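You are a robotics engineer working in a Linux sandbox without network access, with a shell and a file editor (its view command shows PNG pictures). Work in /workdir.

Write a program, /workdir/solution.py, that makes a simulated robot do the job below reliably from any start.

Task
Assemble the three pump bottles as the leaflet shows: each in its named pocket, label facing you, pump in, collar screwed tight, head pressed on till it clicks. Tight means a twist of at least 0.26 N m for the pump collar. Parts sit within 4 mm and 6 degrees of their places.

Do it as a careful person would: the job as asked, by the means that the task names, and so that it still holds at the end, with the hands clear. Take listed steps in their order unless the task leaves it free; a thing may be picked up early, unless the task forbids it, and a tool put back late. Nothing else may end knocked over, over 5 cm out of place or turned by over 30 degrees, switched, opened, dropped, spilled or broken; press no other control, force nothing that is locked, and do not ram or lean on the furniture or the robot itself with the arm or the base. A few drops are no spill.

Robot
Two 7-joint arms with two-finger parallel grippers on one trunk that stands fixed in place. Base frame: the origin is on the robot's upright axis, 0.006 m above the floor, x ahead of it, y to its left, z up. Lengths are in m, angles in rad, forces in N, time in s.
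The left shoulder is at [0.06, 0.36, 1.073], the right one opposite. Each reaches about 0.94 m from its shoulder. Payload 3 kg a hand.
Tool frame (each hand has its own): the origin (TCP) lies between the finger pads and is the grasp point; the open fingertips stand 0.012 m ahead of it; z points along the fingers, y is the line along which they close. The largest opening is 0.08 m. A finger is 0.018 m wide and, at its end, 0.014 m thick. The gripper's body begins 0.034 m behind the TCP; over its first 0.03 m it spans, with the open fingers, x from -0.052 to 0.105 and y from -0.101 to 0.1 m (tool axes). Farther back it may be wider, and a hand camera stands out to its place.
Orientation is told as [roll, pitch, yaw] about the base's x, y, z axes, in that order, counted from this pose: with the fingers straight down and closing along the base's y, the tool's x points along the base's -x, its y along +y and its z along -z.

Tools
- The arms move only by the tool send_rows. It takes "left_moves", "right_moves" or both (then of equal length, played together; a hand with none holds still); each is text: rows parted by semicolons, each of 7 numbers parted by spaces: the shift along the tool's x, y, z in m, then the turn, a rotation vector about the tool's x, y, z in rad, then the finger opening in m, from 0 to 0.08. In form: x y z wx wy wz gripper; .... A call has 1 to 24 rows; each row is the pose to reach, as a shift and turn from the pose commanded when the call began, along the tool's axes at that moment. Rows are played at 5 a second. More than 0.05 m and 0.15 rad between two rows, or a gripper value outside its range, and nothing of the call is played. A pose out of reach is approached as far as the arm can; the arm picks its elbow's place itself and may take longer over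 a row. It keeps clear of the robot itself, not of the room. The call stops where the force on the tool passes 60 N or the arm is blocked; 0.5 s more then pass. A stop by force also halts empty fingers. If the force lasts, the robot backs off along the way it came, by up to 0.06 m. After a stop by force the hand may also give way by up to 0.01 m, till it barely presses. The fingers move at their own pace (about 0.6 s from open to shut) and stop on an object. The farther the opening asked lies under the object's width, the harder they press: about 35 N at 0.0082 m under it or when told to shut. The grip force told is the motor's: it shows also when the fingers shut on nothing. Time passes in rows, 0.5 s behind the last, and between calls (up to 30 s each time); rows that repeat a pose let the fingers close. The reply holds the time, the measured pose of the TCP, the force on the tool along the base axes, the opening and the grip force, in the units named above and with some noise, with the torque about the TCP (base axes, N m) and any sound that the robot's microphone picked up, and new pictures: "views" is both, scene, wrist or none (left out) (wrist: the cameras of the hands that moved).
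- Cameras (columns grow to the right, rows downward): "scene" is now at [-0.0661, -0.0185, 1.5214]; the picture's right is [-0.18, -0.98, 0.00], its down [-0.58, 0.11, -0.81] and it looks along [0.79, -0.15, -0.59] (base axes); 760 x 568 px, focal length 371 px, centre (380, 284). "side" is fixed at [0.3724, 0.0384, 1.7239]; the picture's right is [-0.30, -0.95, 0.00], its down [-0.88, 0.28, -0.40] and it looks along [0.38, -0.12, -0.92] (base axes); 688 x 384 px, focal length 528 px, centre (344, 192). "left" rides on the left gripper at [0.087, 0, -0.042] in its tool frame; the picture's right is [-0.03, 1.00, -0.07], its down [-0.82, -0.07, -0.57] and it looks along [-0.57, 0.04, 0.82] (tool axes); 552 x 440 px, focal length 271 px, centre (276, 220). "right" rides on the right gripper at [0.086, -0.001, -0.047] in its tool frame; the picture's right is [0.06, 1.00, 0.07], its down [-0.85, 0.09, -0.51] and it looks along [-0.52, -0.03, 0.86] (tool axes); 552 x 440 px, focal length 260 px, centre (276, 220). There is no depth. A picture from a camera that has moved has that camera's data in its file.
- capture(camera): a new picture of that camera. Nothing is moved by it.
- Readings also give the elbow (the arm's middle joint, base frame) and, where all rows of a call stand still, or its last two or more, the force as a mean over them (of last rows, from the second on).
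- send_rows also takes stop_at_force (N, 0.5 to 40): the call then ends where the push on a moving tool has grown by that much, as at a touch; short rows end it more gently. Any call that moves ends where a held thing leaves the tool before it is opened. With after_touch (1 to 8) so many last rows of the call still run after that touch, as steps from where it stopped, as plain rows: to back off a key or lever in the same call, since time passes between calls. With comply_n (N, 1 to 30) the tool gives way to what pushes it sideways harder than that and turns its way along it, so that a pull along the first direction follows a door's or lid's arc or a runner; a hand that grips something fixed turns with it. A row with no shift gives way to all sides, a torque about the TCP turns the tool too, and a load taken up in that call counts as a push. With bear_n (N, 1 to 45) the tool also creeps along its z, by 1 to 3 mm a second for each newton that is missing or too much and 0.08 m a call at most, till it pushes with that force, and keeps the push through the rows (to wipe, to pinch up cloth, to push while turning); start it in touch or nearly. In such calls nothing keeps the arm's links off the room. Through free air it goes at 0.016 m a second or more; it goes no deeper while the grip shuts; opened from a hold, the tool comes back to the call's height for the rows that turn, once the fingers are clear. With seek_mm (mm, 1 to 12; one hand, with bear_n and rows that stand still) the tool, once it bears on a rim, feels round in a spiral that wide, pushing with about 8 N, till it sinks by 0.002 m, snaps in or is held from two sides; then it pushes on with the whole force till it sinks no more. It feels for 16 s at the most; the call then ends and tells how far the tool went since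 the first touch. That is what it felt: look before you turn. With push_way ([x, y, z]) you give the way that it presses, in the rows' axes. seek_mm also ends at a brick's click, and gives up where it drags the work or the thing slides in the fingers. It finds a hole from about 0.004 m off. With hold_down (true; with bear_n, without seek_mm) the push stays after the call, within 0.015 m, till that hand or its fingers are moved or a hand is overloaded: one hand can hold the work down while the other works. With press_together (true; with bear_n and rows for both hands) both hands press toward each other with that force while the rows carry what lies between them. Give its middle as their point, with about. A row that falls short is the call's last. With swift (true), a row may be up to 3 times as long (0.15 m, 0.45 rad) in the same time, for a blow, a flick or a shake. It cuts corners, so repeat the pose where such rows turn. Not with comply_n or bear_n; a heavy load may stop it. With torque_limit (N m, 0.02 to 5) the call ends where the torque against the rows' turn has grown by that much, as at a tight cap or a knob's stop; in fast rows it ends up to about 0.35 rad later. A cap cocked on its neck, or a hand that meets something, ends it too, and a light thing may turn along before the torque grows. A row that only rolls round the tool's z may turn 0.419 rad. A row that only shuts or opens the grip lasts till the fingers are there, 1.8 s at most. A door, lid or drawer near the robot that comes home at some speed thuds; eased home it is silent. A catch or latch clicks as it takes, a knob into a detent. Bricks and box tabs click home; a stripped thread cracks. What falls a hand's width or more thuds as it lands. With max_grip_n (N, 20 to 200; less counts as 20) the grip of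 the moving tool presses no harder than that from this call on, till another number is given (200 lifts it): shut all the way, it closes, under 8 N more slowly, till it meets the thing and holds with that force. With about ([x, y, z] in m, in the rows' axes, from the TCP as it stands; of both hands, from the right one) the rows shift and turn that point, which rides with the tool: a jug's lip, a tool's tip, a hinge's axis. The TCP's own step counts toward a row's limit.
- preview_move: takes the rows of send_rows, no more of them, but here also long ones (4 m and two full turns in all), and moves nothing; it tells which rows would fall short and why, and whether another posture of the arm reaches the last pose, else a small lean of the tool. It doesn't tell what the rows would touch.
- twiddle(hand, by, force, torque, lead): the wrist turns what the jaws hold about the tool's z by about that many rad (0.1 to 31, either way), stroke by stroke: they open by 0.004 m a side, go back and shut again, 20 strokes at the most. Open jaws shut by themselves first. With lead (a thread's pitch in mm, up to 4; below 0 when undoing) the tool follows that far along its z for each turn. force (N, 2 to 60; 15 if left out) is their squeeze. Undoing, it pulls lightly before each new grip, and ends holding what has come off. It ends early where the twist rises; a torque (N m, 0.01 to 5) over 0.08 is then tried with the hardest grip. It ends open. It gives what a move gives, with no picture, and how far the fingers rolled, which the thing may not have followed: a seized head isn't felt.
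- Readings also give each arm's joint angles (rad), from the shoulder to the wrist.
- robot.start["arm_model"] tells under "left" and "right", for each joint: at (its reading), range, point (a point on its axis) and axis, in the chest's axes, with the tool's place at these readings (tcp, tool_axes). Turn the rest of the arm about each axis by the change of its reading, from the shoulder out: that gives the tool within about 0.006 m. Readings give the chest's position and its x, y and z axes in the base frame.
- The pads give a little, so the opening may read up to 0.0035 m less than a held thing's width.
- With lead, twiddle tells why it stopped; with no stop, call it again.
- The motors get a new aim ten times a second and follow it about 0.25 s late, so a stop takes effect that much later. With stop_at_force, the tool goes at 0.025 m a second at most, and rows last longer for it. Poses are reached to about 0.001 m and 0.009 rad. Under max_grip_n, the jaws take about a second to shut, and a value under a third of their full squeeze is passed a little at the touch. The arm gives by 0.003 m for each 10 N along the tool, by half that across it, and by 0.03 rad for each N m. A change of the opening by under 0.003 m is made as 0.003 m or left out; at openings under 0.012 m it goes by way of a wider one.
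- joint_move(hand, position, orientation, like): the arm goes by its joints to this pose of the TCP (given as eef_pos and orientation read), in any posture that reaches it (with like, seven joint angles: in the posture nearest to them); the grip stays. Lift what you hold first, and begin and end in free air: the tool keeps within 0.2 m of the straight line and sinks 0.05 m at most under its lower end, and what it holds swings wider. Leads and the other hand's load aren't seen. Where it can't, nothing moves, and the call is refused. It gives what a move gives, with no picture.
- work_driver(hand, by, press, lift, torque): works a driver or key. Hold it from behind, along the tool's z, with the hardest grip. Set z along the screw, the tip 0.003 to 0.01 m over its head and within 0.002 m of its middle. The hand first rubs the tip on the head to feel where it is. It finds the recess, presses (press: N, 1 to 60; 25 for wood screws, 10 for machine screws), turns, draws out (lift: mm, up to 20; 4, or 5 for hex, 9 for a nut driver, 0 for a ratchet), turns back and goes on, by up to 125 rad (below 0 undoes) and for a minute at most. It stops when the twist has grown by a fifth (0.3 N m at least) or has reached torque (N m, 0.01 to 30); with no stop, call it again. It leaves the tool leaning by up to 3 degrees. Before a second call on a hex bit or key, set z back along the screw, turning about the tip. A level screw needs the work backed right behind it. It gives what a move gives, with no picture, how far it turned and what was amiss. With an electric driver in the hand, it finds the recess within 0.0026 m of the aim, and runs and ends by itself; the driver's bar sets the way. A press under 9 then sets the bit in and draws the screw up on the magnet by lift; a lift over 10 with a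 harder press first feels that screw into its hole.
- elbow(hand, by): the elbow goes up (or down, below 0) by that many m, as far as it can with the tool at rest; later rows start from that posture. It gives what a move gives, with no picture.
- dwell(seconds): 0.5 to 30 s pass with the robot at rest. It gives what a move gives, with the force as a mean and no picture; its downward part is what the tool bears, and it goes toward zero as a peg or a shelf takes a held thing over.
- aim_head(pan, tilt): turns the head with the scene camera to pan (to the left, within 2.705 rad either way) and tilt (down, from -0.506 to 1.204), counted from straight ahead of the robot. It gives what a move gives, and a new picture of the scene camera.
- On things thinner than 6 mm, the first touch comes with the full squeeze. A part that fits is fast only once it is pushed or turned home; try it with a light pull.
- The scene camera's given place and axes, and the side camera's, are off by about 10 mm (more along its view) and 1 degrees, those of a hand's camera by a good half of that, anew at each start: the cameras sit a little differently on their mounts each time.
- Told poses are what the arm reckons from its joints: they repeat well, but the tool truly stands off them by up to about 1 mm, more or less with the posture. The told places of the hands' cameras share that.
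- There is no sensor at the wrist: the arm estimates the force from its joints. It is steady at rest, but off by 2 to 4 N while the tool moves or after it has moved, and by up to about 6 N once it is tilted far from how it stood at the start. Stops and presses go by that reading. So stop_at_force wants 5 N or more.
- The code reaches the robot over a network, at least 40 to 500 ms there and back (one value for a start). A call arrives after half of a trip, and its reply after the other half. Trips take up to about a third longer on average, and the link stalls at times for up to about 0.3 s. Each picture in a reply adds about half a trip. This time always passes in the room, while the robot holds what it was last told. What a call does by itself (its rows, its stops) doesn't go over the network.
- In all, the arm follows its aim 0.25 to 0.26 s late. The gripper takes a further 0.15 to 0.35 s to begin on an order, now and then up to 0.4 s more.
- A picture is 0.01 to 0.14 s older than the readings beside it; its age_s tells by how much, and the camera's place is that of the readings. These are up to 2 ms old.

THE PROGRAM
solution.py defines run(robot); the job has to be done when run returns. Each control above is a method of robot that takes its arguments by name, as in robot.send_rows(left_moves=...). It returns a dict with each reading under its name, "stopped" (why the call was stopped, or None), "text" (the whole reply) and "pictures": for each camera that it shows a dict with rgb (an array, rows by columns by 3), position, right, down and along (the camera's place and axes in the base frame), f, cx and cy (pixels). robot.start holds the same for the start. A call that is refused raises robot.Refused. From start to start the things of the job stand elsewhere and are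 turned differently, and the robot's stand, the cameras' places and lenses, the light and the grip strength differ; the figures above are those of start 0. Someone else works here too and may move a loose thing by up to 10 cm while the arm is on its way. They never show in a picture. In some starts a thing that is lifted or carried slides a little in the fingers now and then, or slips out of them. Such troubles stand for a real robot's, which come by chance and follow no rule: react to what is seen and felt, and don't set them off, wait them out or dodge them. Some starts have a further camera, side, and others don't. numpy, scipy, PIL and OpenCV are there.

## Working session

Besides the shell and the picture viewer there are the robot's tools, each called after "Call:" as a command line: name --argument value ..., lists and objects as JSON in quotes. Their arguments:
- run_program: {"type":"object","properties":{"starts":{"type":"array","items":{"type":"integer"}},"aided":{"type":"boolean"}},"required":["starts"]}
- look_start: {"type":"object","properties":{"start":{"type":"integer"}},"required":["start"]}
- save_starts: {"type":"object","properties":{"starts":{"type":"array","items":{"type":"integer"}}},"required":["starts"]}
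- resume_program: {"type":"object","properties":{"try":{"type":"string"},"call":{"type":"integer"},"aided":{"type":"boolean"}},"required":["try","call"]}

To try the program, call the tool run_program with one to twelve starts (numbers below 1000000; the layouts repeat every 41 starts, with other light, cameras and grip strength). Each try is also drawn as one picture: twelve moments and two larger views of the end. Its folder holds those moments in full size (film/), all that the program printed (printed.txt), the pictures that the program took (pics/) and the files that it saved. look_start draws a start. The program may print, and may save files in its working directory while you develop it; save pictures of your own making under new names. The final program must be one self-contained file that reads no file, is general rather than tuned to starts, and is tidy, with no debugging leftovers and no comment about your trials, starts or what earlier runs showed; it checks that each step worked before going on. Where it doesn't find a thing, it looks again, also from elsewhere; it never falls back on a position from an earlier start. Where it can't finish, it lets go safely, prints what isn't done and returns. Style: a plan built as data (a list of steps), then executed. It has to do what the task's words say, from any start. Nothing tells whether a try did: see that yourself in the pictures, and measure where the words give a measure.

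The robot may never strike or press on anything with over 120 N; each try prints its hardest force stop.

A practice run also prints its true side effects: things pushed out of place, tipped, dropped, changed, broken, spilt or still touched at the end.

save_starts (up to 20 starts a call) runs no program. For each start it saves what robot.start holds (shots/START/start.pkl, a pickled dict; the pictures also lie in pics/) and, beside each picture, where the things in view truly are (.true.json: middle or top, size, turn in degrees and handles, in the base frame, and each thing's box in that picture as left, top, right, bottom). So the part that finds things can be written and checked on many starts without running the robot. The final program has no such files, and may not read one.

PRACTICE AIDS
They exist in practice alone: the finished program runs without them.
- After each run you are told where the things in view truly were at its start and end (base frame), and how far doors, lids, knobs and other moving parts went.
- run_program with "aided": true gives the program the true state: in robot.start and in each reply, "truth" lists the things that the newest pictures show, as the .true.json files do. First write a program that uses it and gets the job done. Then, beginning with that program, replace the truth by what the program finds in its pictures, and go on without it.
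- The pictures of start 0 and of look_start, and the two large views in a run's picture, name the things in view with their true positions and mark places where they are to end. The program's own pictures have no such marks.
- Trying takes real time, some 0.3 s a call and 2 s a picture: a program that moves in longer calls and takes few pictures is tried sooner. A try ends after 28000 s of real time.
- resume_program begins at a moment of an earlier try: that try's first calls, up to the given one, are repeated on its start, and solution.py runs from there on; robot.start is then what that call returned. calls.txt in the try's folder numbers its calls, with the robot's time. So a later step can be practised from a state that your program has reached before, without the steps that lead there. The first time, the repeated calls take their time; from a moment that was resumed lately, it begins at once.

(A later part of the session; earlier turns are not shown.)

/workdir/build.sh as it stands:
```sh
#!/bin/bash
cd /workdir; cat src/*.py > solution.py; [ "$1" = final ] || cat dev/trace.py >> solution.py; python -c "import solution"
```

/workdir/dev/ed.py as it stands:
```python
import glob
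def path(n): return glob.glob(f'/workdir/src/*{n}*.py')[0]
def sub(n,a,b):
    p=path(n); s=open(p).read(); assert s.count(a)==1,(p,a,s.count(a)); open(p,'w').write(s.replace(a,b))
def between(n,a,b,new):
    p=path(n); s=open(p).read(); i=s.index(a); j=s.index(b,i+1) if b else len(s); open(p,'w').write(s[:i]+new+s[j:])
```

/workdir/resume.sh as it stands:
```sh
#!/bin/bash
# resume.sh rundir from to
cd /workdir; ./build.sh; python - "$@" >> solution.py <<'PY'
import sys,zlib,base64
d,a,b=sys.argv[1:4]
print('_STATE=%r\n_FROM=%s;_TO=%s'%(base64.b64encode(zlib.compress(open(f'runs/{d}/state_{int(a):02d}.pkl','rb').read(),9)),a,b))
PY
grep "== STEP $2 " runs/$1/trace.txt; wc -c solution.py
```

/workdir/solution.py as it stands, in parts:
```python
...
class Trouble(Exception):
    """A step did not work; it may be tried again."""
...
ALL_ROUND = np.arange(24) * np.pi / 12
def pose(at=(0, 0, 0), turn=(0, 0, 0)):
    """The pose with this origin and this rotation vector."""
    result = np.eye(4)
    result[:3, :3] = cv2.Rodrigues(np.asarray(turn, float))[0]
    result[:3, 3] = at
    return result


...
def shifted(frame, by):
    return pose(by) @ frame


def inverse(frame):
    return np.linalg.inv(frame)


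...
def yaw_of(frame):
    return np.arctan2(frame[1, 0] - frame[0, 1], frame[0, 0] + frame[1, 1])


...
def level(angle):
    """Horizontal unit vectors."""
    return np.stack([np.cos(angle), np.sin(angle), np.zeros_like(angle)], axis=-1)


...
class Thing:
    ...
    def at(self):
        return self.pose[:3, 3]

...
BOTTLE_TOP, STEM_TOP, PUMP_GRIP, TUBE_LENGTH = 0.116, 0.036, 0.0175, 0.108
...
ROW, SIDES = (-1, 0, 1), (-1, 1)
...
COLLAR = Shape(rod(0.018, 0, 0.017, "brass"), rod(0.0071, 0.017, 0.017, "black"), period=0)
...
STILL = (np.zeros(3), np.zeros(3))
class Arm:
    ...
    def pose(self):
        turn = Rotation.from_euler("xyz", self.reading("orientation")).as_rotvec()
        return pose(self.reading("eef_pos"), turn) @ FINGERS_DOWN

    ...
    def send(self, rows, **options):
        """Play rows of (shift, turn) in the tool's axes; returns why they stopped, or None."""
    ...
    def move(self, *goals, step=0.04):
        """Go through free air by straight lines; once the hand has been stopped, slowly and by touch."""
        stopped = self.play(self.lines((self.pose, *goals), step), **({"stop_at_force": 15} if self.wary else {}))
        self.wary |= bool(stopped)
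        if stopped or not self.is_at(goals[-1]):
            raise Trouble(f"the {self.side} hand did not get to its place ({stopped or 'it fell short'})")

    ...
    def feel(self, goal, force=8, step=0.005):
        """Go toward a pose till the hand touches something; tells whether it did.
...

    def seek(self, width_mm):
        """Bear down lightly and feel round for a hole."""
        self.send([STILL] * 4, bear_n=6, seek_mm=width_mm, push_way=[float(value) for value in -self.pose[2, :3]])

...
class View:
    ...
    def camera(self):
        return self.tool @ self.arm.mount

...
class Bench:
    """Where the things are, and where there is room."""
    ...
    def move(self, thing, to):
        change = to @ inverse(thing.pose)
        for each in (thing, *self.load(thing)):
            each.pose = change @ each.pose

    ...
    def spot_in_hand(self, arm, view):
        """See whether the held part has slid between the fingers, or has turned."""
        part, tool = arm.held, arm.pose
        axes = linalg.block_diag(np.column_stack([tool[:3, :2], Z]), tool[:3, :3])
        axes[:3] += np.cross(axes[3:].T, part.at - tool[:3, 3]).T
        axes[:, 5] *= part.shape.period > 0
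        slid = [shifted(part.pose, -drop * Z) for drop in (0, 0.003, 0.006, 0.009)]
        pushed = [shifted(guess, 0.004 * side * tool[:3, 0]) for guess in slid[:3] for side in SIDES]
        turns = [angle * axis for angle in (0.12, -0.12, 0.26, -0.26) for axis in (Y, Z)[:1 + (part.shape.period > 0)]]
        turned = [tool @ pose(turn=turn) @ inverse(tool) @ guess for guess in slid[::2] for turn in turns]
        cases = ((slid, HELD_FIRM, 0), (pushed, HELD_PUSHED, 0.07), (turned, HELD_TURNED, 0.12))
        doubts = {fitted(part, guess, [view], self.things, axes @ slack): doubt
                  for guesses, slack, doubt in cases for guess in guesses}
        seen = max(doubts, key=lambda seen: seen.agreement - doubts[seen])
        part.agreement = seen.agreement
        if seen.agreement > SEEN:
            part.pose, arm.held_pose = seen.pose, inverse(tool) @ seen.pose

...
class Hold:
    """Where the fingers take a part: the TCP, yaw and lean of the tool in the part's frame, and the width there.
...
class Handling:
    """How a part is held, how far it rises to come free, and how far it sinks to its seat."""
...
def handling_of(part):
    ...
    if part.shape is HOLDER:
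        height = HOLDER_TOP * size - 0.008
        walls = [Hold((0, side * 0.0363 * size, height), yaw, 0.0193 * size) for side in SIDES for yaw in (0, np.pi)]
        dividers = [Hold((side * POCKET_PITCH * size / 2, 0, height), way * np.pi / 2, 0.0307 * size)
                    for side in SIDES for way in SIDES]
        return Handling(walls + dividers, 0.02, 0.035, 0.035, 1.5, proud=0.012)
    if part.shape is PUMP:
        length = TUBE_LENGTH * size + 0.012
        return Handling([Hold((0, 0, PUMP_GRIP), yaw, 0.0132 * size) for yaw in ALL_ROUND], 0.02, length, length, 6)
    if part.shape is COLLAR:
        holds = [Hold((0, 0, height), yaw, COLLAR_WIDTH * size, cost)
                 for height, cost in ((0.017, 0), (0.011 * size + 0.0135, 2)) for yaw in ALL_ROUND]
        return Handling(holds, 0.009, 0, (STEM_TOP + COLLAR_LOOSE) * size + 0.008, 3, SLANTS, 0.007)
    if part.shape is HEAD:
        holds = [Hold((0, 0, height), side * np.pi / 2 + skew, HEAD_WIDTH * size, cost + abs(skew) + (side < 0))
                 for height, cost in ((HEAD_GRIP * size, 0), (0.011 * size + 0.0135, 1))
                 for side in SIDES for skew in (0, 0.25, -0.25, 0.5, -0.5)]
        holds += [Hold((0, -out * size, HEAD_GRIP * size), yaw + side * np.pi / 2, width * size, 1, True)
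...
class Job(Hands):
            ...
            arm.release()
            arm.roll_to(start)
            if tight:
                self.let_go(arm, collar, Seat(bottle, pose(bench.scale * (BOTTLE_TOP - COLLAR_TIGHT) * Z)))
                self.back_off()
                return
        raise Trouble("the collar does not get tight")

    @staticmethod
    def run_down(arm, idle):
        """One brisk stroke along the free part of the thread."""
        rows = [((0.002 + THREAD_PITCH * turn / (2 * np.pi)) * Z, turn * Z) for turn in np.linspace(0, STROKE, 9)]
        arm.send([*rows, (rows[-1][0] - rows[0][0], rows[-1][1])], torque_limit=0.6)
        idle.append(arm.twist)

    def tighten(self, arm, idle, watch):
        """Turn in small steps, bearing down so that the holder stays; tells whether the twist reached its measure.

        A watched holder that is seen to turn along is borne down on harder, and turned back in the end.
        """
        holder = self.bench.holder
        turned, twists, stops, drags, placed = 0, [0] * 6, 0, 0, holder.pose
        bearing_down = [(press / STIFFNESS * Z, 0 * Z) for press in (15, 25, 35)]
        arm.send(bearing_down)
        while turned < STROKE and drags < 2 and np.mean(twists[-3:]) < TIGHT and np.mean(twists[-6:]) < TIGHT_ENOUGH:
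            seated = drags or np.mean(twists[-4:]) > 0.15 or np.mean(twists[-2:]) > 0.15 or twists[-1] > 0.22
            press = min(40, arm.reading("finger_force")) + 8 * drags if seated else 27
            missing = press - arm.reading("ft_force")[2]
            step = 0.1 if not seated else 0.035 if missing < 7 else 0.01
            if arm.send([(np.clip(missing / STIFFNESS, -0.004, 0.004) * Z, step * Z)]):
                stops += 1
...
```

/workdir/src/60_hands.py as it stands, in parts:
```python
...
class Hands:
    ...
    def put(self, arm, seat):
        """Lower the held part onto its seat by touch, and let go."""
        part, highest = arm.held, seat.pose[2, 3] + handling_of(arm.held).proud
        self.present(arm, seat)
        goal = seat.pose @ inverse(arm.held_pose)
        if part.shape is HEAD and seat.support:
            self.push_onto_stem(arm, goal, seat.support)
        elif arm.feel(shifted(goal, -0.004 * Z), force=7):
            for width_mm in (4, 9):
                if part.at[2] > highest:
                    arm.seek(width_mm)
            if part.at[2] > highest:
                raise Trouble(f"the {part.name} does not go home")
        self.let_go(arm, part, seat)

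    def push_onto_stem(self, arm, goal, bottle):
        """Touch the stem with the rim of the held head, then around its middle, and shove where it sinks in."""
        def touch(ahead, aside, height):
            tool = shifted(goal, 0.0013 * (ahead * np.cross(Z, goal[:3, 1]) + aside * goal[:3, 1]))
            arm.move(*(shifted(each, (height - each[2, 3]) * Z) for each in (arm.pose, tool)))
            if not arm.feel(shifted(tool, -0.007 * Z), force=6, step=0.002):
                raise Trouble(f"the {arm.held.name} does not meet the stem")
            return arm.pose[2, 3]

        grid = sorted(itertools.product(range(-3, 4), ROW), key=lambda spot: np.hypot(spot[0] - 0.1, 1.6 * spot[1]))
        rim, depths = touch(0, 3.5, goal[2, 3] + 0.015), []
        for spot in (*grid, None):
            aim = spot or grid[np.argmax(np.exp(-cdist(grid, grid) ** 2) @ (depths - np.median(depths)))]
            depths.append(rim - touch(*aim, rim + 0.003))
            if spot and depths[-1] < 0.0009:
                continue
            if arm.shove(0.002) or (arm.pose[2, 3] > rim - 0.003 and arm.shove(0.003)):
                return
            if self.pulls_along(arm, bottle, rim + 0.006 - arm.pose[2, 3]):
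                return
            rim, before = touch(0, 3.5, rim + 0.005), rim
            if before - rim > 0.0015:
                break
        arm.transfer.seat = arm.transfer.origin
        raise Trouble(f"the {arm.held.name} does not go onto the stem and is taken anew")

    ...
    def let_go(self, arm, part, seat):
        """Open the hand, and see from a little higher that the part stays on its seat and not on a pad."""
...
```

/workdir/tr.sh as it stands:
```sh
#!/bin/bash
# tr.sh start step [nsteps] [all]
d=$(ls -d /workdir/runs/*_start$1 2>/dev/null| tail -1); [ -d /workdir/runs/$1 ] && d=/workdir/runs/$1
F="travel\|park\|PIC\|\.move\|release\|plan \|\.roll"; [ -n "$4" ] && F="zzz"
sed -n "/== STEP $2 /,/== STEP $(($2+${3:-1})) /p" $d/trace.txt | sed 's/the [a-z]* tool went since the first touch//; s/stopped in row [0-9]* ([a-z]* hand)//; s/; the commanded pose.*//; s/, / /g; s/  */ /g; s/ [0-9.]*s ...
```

```bash
cd /workdir/dev && python - <<'E'
from ed import *
sub('40','''        """See whether the held part has slid between the fingers, or has turned."""''','''        """See whether the held part has slid between the fingers, or has turned.

        A collar is seen edge on, which tells too little of its distance from the camera.
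        """''')
sub('40','''        pushed = [shifted(guess, 0.004 * side * tool[:3, 0]) for guess in slid[:3] for side in SIDES]
''','''        pushed = [shifted(guess, 0.004 * side * tool[:3, 0])
                  for guess in slid[:3] for side in SIDES if part.shape is not COLLAR]
''')
sub('20','''        self.send([STILL] * 4, bear_n=6, seek_mm=width_mm, push_way=[float(value) for value in -self.pose[2, :3]])''','''        self.send([STILL] * 4, bear_n=6, seek_mm=width_mm, push_way=(-self.pose[2, :3]).tolist())''')
E
cd ..; for f in 15_shapes 16_parts 30_vision 40_bench 50_plan; do sed -i '1i\\' src/$f.py; done; python dev/lint.py; ./resume.sh 051_start277 12 13; cat >> solution.py <<'E'
def _EXTRA(job):
    f=Bench.spot_in_hand; done=[]
    def g(s,arm,v):
        if not done:
            f(s,arm,v); done.append(1); p=arm.held; p.pose=shifted(p.pose,0.0052*X); arm.held_pose=inverse(arm.pose)@p.pose
    Bench.spot_in_hand=g
E
```

```text
lines 1942 long []
unused ['run']
[1353]
== STEP 12 lay the right collar on after call 442
129136 solution.py
```

Call:
resume_program --try "051_start277" --call 442 --aided true

```text
start 277: the program ran to its end; ended at 930 s after 46 calls; force stops 0; side effects: pump collar is still touched; picture: runs/053_start277/film.png
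truly, at the start (base frame, m): stone bottle holder middle [0.821, 0.021, 0.76], turned -174.0 degrees; brown shampoo bottle middle [0.787, 0.322, 0.803], turned 47.0 degrees; pump with dip tube middle [0.723, -0.169, 0.822], turned -89.0 degrees; green conditioner bottle middle [0.714, 0.226, 0.803], turned 134.0 degrees; pump with dip tube middle [0.722, -0.239, 0.822], turned 13.0 degrees; blue body wash bottle middle [0.667, 0.356, 0.803], turned -27.0 degrees; pump with dip tube middle [0.721, -0.31, 0.822], turned 99.0 degrees; pump collar middle [0.639, -0.187, 0.756], turned 178.0 degrees; pump head middle [0.602, -0.15, 0.759], turned -115.0 degrees; pump collar middle [0.677, -0.227, 0.756], turned 82.0 degrees; pump head middle [0.586, -0.265, 0.759], turned -162.0 degrees; pump collar middle [0.67, -0.307, 0.756], turned 142.0 degrees; pump head middle [0.609, -0.327, 0.759], turned -78.0 degrees; pump tray middle [0.661, -0.239, 0.8], turned -91.0 degrees; bottle tray middle [0.739, 0.293, 0.752], turned -84.0 degrees
truly, at the end (base frame, m): stone bottle holder middle [0.609, 0.018, 0.76], turned -90.0 degrees; brown shampoo bottle middle [0.61, 0.097, 0.807], turned -90.0 degrees; pump with dip tube middle [0.608, -0.061, 0.828], turned -78.0 degrees; green conditioner bottle middle [0.609, 0.018, 0.807], turned -90.0 degrees; pump with dip tube middle [0.609, 0.097, 0.828], turned 57.0 degrees; blue body wash bottle middle [0.609, -0.06, 0.807], turned -90.0 degrees; pump with dip tube middle [0.609, 0.018, 0.828], turned 122.0 degrees; pump collar middle [0.61, 0.097, 0.858], turned 91.0 degrees; pump head middle [0.602, -0.15, 0.759], turned -115.0 degrees; pump collar middle [0.6, -0.066, 0.949], turned 89.0 degrees; pump head middle [0.586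, -0.265, 0.759], turned -162.0 degrees; pump collar middle [0.609, 0.018, 0.858], turned 39.0 degrees; pump head middle [0.609, -0.327, 0.759], turned -78.0 degrees; pump tray middle [0.661, -0.239, 0.8], turned -91.0 degrees; bottle tray middle [0.739, 0.293, 0.752], turned -84.0 degrees
Trying to lay the right collar on: the second collar does not go home.
Trying to lay the right collar on: the second collar does not go home.
Trying to lay the right collar on: the second collar does not go home.
Trying to lay the right collar on: the second collar does not go home.
Trying to lay the right collar on: the second collar does not go home.
clock 930.2 calls 46 cpu 4
```

```bash
cd /workdir && ./tr.sh 277 12 1
```

```text
== STEP 12 lay the right collar on after call 0
2 spot second collar True 0.75 moved [-0. 0. 0.] 0.0 err [-0.4 0.5 0. ] yaw 0 tilt 0/0
4 710.6 r take.reach.feel [0.677 -0.227 0.7651] [0.0 -0.402 -0.149] F [-1.5 0.0 -0.7] M 0.2 w 0.0426 0
5 712.6 r bring.take.grip [0.677 -0.2269 0.7655] [0.002 -0.402 -0.149] F [-1.2 0.1 -0.8] M 0.15 w 0.033 59
8 inhand second collar 0.69 [0. 0.1 0. ] [ 0. -0. 0.] err [ 0.1 0.8 -0.1] yaw 0 tilt 0/0
8 spot holder True 0.74 moved [ 0.4 -0.1 0. ] 0.4 err [-0.2 0.8 0.2] yaw 0 tilt 0/0
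8 spot blue bottle True 0.71 moved [-0. 0.1 0. ] 0.0 err [0.3 1.4 0. ] yaw 1 tilt 0/0
10 722.8 r deliver.put.feel [0.6049 -0.0596 0.8909] [0.007 -0.403 0.005] F [-0.2 -0.6 -1.2] M -0.09 w 0.033 59 TOUCH
11 740.2 r deliver.put.seek [0.605 -0.0593 0.8908] [0.005 -0.408 0.023] F [-0.4 -2.0 5.5] M 0.03 w 0.033 59 : [-0.0003 0.0004 0.0]
12 757.3 r deliver.put.seek [0.6063 -0.0652 0.892] [0.007 -0.403 0.007] F [0.0 1.4 6.0] M 0.09 w 0.033 59 : [0.0013 -0.006 0.0011]
!! Trying to lay the right collar on: the second collar does not go home.
13 760.9 r back_off.feel [0.6064 -0.0666 0.9589] [0.003 -0.399 0.005] F [0.4 2.1 -0.3] M -0.27 w 0.033 59
15 spot holder True 0.76 moved [-0.2 -0.7 0. ] -1.1 err [-0.4 0.1 0.2] yaw -1 tilt 0/0
15 spot blue bottle True 0.72 moved [ 0.5 -0.7 0. ] 0.0 err [-0.8 -1.2 0. ] yaw -1 tilt 0/0
18 768.1 r deliver.put.feel [0.6035 -0.062 0.8973] [-0.002 -0.405 -0.016] F [-1.3 -0.5 0.7] M 0.14 w 0.033 58 TOUCH
19 786.1 r deliver.put.seek [0.6043 -0.0617 0.8903] [0.0 -0.41 0.012] F [-0.2 -2.0 4.7] M 0.1 w 0.033 59 : [0.0003 -0.0005 0.0]
20 803.2 r deliver.put.seek [0.6075 -0.0669 0.8918] [0.005 -0.412 -0.012] F [-2.0 1.0 5.9] M 0.03 w 0.033 59 : [0.0031 -0.005 0.0012]
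!! Trying to lay the right collar on: the second collar does not go home.
21 806.8 r back_off.feel [0.6078 -0.0685 0.958] [0.002 -0.407 -0.012] F [-1.3 -1.8 -0.1] M -0.13 w 0.033 59
23 spot holder True 0.75 moved [-0.7 -0. 0. ] 0.3 err [-1.1 0.1 0.2] yaw -0 tilt 0/0
23 spot blue bottle True 0.71 moved [ 0.9 -0.8 0. ] 0.0 err [-0.7 -1.3 0. ] yaw -0 tilt 0/0
27 814.8 r deliver.put.feel [0.6035 -0.0611 0.8978] [0.002 -0.398 -0.003] F [1.1 -0.7 -0.1] M -0.12 w 0.033 60 TOUCH
28 832.8 r deliver.put.seek [0.6041 -0.062 0.8906] [0.002 -0.402 -0.002] F [0.6 -3.0 5.5] M 0.02 w 0.033 59 : [-0.0003 -0.0003 0.0]
29 849.8 r deliver.put.seek [0.6088 -0.0635 0.8907] [0.002 -0.4 -0.007] F [1.6 1.2 4.3] M -0.07 w 0.033 59 : [0.0047 -0.0018 0.0003]
!! Trying to lay the right collar on: the second collar does not go home.
30 853.7 r back_off.feel [0.6085 -0.0657 0.957] [-0.002 -0.398 -0.007] F [1.0 0.2 -2.8] M -0.25 w 0.033 59
32 spot holder True 0.73 moved [-0.3 -0.1 0. ] 0.1 err [-1.4 -0.1 0.2] yaw -0 tilt 0/0
32 spot blue bottle True 0.70 moved [ 1.7 -1.1 0. ] 0.0 err [-0.1 -0.7 0. ] yaw -0 tilt 0/0
36 861.8 r deliver.put.feel [0.604 -0.0615 0.899] [0.007 -0.407 -0.01] F [0.2 -1.5 0.4] M -0.03 w 0.033 59 TOUCH
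37 879.3 r deliver.put.seek [0.6045 -0.0616 0.899] [0.005 -0.407 0.01] F [0.1 0.3 5.1] M -0.03 w 0.033 59 : [0.0002 -0.0002 0.0]
38 896.3 r deliver.put.seek [0.6037 -0.067 0.8998] [0.005 -0.407 -0.007] F [-0.9 -0.7 3.8] M -0.11 w 0.033 59 : [-0.001 -0.0059 0.0008]
!! Trying to lay the right collar on: the second collar does not go home.
39 899.9 r back_off.feel [0.6028 -0.0673 0.9662] [0.005 -0.403 -0.007] F [-2.5 0.6 -0.6] M -0.22 w 0.033 59
41 spot holder True 0.79 moved [0.8 0.7 0. ] -0.6 err [-0.6 0.7 0.2] yaw -1 tilt 0/0
41 spot blue bottle True 0.77 moved [-0.1 -0. 0. ] 0.0 err [-2.1 0.1 0. ] yaw -1 tilt 0/0
43 905.9 r deliver.put.feel [0.6027 -0.0598 0.8978] [-0.005 -0.403 -0.019] F [0.5 0.0 1.1] M -0.18 w 0.033 59 TOUCH
44 909.1 r deliver.put.seek [0.603 -0.0603 0.8907] [0.002 -0.403 -0.023] F [1.0 0.1 1.1] M 0.03 w 0.033 59 : [0.0001 0.0 -0.0067] : it sank and bears again or is held from two sides
45 926.5 r deliver.put.seek [0.6009 -0.0651 0.8918] [0.005 -0.408 -0.023] F [0.8 0.7 6.4] M 0.08 w 0.033 59 : [-0.0027 -0.0048 0.0012]
!! Trying to lay the right collar on: the second collar does not go home.
46 930.2 r back_off.feel [0.6001 -0.0661 0.9579] [0.002 -0.403 -0.023] F [-1.0 -0.8 0.7] M -0.2 w 0.033 59
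!! clock 930.2 calls 46 cpu 4
```

```bash
cd /workdir/dev && python - <<'E'
from ed import *
sub('20','''    def seek(self, width_mm):
        """Bear down lightly and feel round for a hole."""
        self.send([STILL] * 4, bear_n=6, seek_mm=width_mm, push_way''','''    def hop(self, goal, height):
        """Rise to a height, and go across till the hand is over a pose."""
        self.move(*(shifted(each, (height - each[2, 3]) * Z) for each in (self.pose, goal)))

    def seek(self):
        """Bear down lightly and feel round for a hole."""
        self.send([STILL] * 4, bear_n=6, seek_mm=4, push_way''')
between('60','''        elif arm.feel(shifted(goal, -0.004 * Z), force=7):''','''        self.let_go(arm, part, seat)''','''        else:
            self.lower(arm, shifted(goal, -0.004 * Z), highest)
''')
sub('60','''    def push_onto_stem(self, arm, goal, bottle):''','''    @staticmethod
    def lower(arm, goal, highest):
        """Lower the held part till it is home; if it lands too high, feel round, then try a little to each side."""
        part = arm.held
        if arm.feel(goal, force=7) and part.at[2] > highest:
            arm.seek()
        for way in yaw_of(goal) + np.pi * np.array([0, 1, 0.5, -0.5]):
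            if part.at[2] > highest:
                beside = shifted(goal, 0.003 * level(way))
                arm.hop(beside, arm.pose[2, 3] + 0.005)
                arm.feel(beside, force=7)
        if part.at[2] > highest:
            raise Trouble(f"the {part.name} does not go home")

    def push_onto_stem(self, arm, goal, bottle):''')
sub('60','''            arm.move(*(shifted(each, (height - each[2, 3]) * Z) for each in (arm.pose, tool)))
''','''            arm.hop(tool, height)
''')
sub('50','''        return Handling([Hold((0, 0, PUMP_GRIP), yaw, 0.0132 * size) for yaw in ALL_ROUND], 0.02, length, length, 6)
''','''        holds = [Hold((0, 0, PUMP_GRIP), yaw, 0.0132 * size) for yaw in ALL_ROUND]
        return Handling(holds, 0.02, length, length, 6, proud=0.007)
''')
E
cd ..; sed -n '/def put(/,/def push_onto_stem/p' src/60_hands.py; python dev/lint.py; sed -n 1349,1355p solution.py; cat > dev/x_off.py <<'E'
def _EXTRA(job):
    f=Bench.spot_in_hand; done=[]
    def g(s,arm,v):
        if not done:
            f(s,arm,v); done.append(1); p=arm.held; p.pose=shifted(p.pose,_OFF); arm.held_pose=inverse(arm.pose)@p.pose
    Bench.spot_in_hand=g
E
./resume.sh 051_start277 12 14; cat dev/x_off.py >> solution.py; echo "_OFF=0.0052*X" >> solution.py
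```

```text
    def put(self, arm, seat):
        """Lower the held part onto its seat by touch, and let go."""
        part, highest = arm.held, seat.pose[2, 3] + handling_of(arm.held).proud
        self.present(arm, seat)
        goal = seat.pose @ inverse(arm.held_pose)
        if part.shape is HEAD and seat.support:
            self.push_onto_stem(arm, goal, seat.support)
        else:
            self.lower(arm, shifted(goal, -0.004 * Z), highest)
        self.let_go(arm, part, seat)

    @staticmethod
    def lower(arm, goal, highest):
        """Lower the held part till it is home; if it lands too high, feel round, then try a little to each side."""
        part = arm.held
        if arm.feel(goal, force=7) and part.at[2] > highest:
            arm.seek()
        for way in yaw_of(goal) + np.pi * np.array([0, 1, 0.5, -0.5]):
            if part.at[2] > highest:
                beside = shifted(goal, 0.003 * level(way))
                arm.hop(beside, arm.pose[2, 3] + 0.005)
                arm.feel(beside, force=7)
        if part.at[2] > highest:
            raise Trouble(f"the {part.name} does not go home")

    def push_onto_stem(self, arm, goal, bottle):
lines 1957 long []
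unused ['run']
[1358]


# ---------------------------------------------------------------- looking, taking and putting

@contextlib.contextmanager
def trying(transfer, part):
    """Note a grip that ends in a trouble, so that another is preferred the next time."""
== STEP 12 lay the right collar on after call 442
129735 solution.py
```

Call:
resume_program --try "051_start277" --call 442 --aided true

```text
start 277: the program ran to its end; ended at 916 s after 146 calls; force stops 0; side effects: none; picture: runs/054_start277/film.png
truly, at the start (base frame, m): stone bottle holder middle [0.821, 0.021, 0.76], turned -174.0 degrees; brown shampoo bottle middle [0.787, 0.322, 0.803], turned 47.0 degrees; pump with dip tube middle [0.723, -0.169, 0.822], turned -89.0 degrees; green conditioner bottle middle [0.714, 0.226, 0.803], turned 134.0 degrees; pump with dip tube middle [0.722, -0.239, 0.822], turned 13.0 degrees; blue body wash bottle middle [0.667, 0.356, 0.803], turned -27.0 degrees; pump with dip tube middle [0.721, -0.31, 0.822], turned 99.0 degrees; pump collar middle [0.639, -0.187, 0.756], turned 178.0 degrees; pump head middle [0.602, -0.15, 0.759], turned -115.0 degrees; pump collar middle [0.677, -0.227, 0.756], turned 82.0 degrees; pump head middle [0.586, -0.265, 0.759], turned -162.0 degrees; pump collar middle [0.67, -0.307, 0.756], turned 142.0 degrees; pump head middle [0.609, -0.327, 0.759], turned -78.0 degrees; pump tray middle [0.661, -0.239, 0.8], turned -91.0 degrees; bottle tray middle [0.739, 0.293, 0.752], turned -84.0 degrees
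truly, at the end (base frame, m): stone bottle holder middle [0.609, 0.018, 0.76], turned -90.0 degrees; brown shampoo bottle middle [0.61, 0.097, 0.807], turned -91.0 degrees; pump with dip tube middle [0.608, -0.061, 0.828], turned -78.0 degrees; green conditioner bottle middle [0.609, 0.018, 0.807], turned -90.0 degrees; pump with dip tube middle [0.61, 0.097, 0.828], turned 56.0 degrees; blue body wash bottle middle [0.608, -0.06, 0.807], turned -92.0 degrees; pump with dip tube middle [0.609, 0.018, 0.828], turned 122.0 degrees; pump collar middle [0.61, 0.097, 0.858], turned 91.0 degrees; pump head middle [0.602, -0.15, 0.759], turned -115.0 degrees; pump collar middle [0.608, -0.06, 0.858], turned -57.0 degrees; pump head middle [0.586, -0.265, 0.759], turned -162.0 degrees; pump collar middle [0.609, 0.018, 0.858], turned 39.0 degrees; pump head middle [0.609, -0.327, 0.759], turned -78.0 degrees; pump tray middle [0.661, -0.239, 0.8], turned -91.0 degrees
clock 915.6 calls 146 cpu 13
```

```bash
cd /workdir && ./tr.sh 277 12 1
```

```text
== STEP 12 lay the right collar on after call 0
2 spot second collar True 0.75 moved [-0. -0. 0.] 0.0 err [-0.3 0.5 0. ] yaw 0 tilt 0/0
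4 711.1 r take.reach.feel [0.6767 -0.2273 0.7654] [0.0 -0.401 -0.154] F [-1.3 -1.0 -1.2] M -0.03 w 0.0426 0
5 712.5 r bring.take.grip [0.6766 -0.2273 0.7654] [0.0 -0.401 -0.154] F [-1.2 -1.2 -1.2] M -0.04 w 0.033 59
8 inhand second collar 0.68 [ 0.1 -0.4 0.2] [0. 0. 0.] err [-0.5 0.8 -0.5] yaw 0 tilt 0/0
8 spot holder True 0.75 moved [ 0.4 -0.1 0. ] 0.5 err [-0.3 0.8 0.2] yaw 0 tilt 0/0
8 spot blue bottle True 0.72 moved [-0. 0.1 0. ] 0.0 err [0.3 1.3 0. ] yaw 1 tilt 0/0
12 724.7 r put.lower.feel [0.605 -0.0605 0.8971] [0.003 -0.407 0.0] F [-0.2 -1.1 -2.2] M 0.01 w 0.0323 59 TOUCH
13 742.6 r put.lower.seek [0.6043 -0.0596 0.8908] [0.007 -0.406 0.007] F [1.3 -1.8 5.1] M 0.03 w 0.0323 59 : [-0.0002 0.0003 0.0]
15 745.9 r put.lower.feel [0.6077 -0.0606 0.8789] [-0.003 -0.403 0.005] F [0.3 -0.9 2.1] M 0.11 w 0.0323 59 TOUCH
18 spot holder True 0.67 moved [-0.8 -0.8 0. ] 0.5 err [-1.1 -0. 0.2] yaw 1 tilt 0/0
 axis second collar 0.68 [-0. -0.1 0.5] -0.0 err [ 0.3 0.3 -0.3] yaw 0 tilt 0/0
== STEP 13 screw the right collar tight after call 19
```

```bash
cd /workdir && for f in runs/0[2-5]*/trace.txt; do grep -q DROP $f || grep -H "slipped out" $f; done | sed 's/runs\///; s/\/trace.txt:!! Trying to//' | cut -c1-150; ./build.sh
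```

```text
023_start203 set the holder with its name plates to the front: the holder slipped out of the fingers.
030_start223 set the holder with its name plates to the front: the holder slipped out of the fingers.
032_start231 stand the middle bottle in its pocket: the green bottle slipped out of the fingers.
034_start239 stand the right bottle in its pocket: the blue bottle slipped out of the fingers.
039_start215 stand the left bottle in its pocket: the brown bottle slipped out of the fingers.
050_start245 stand the middle bottle in its pocket: the green bottle slipped out of the fingers.
050_start272 stand the left bottle in its pocket: the brown bottle slipped out of the fingers.
050_start273 stand the right bottle in its pocket: the blue bottle slipped out of the fingers.
051_start278 stand the middle bottle in its pocket: the green bottle slipped out of the fingers.
051_start278 stand the left bottle in its pocket: the brown bottle slipped out of the fingers.
```

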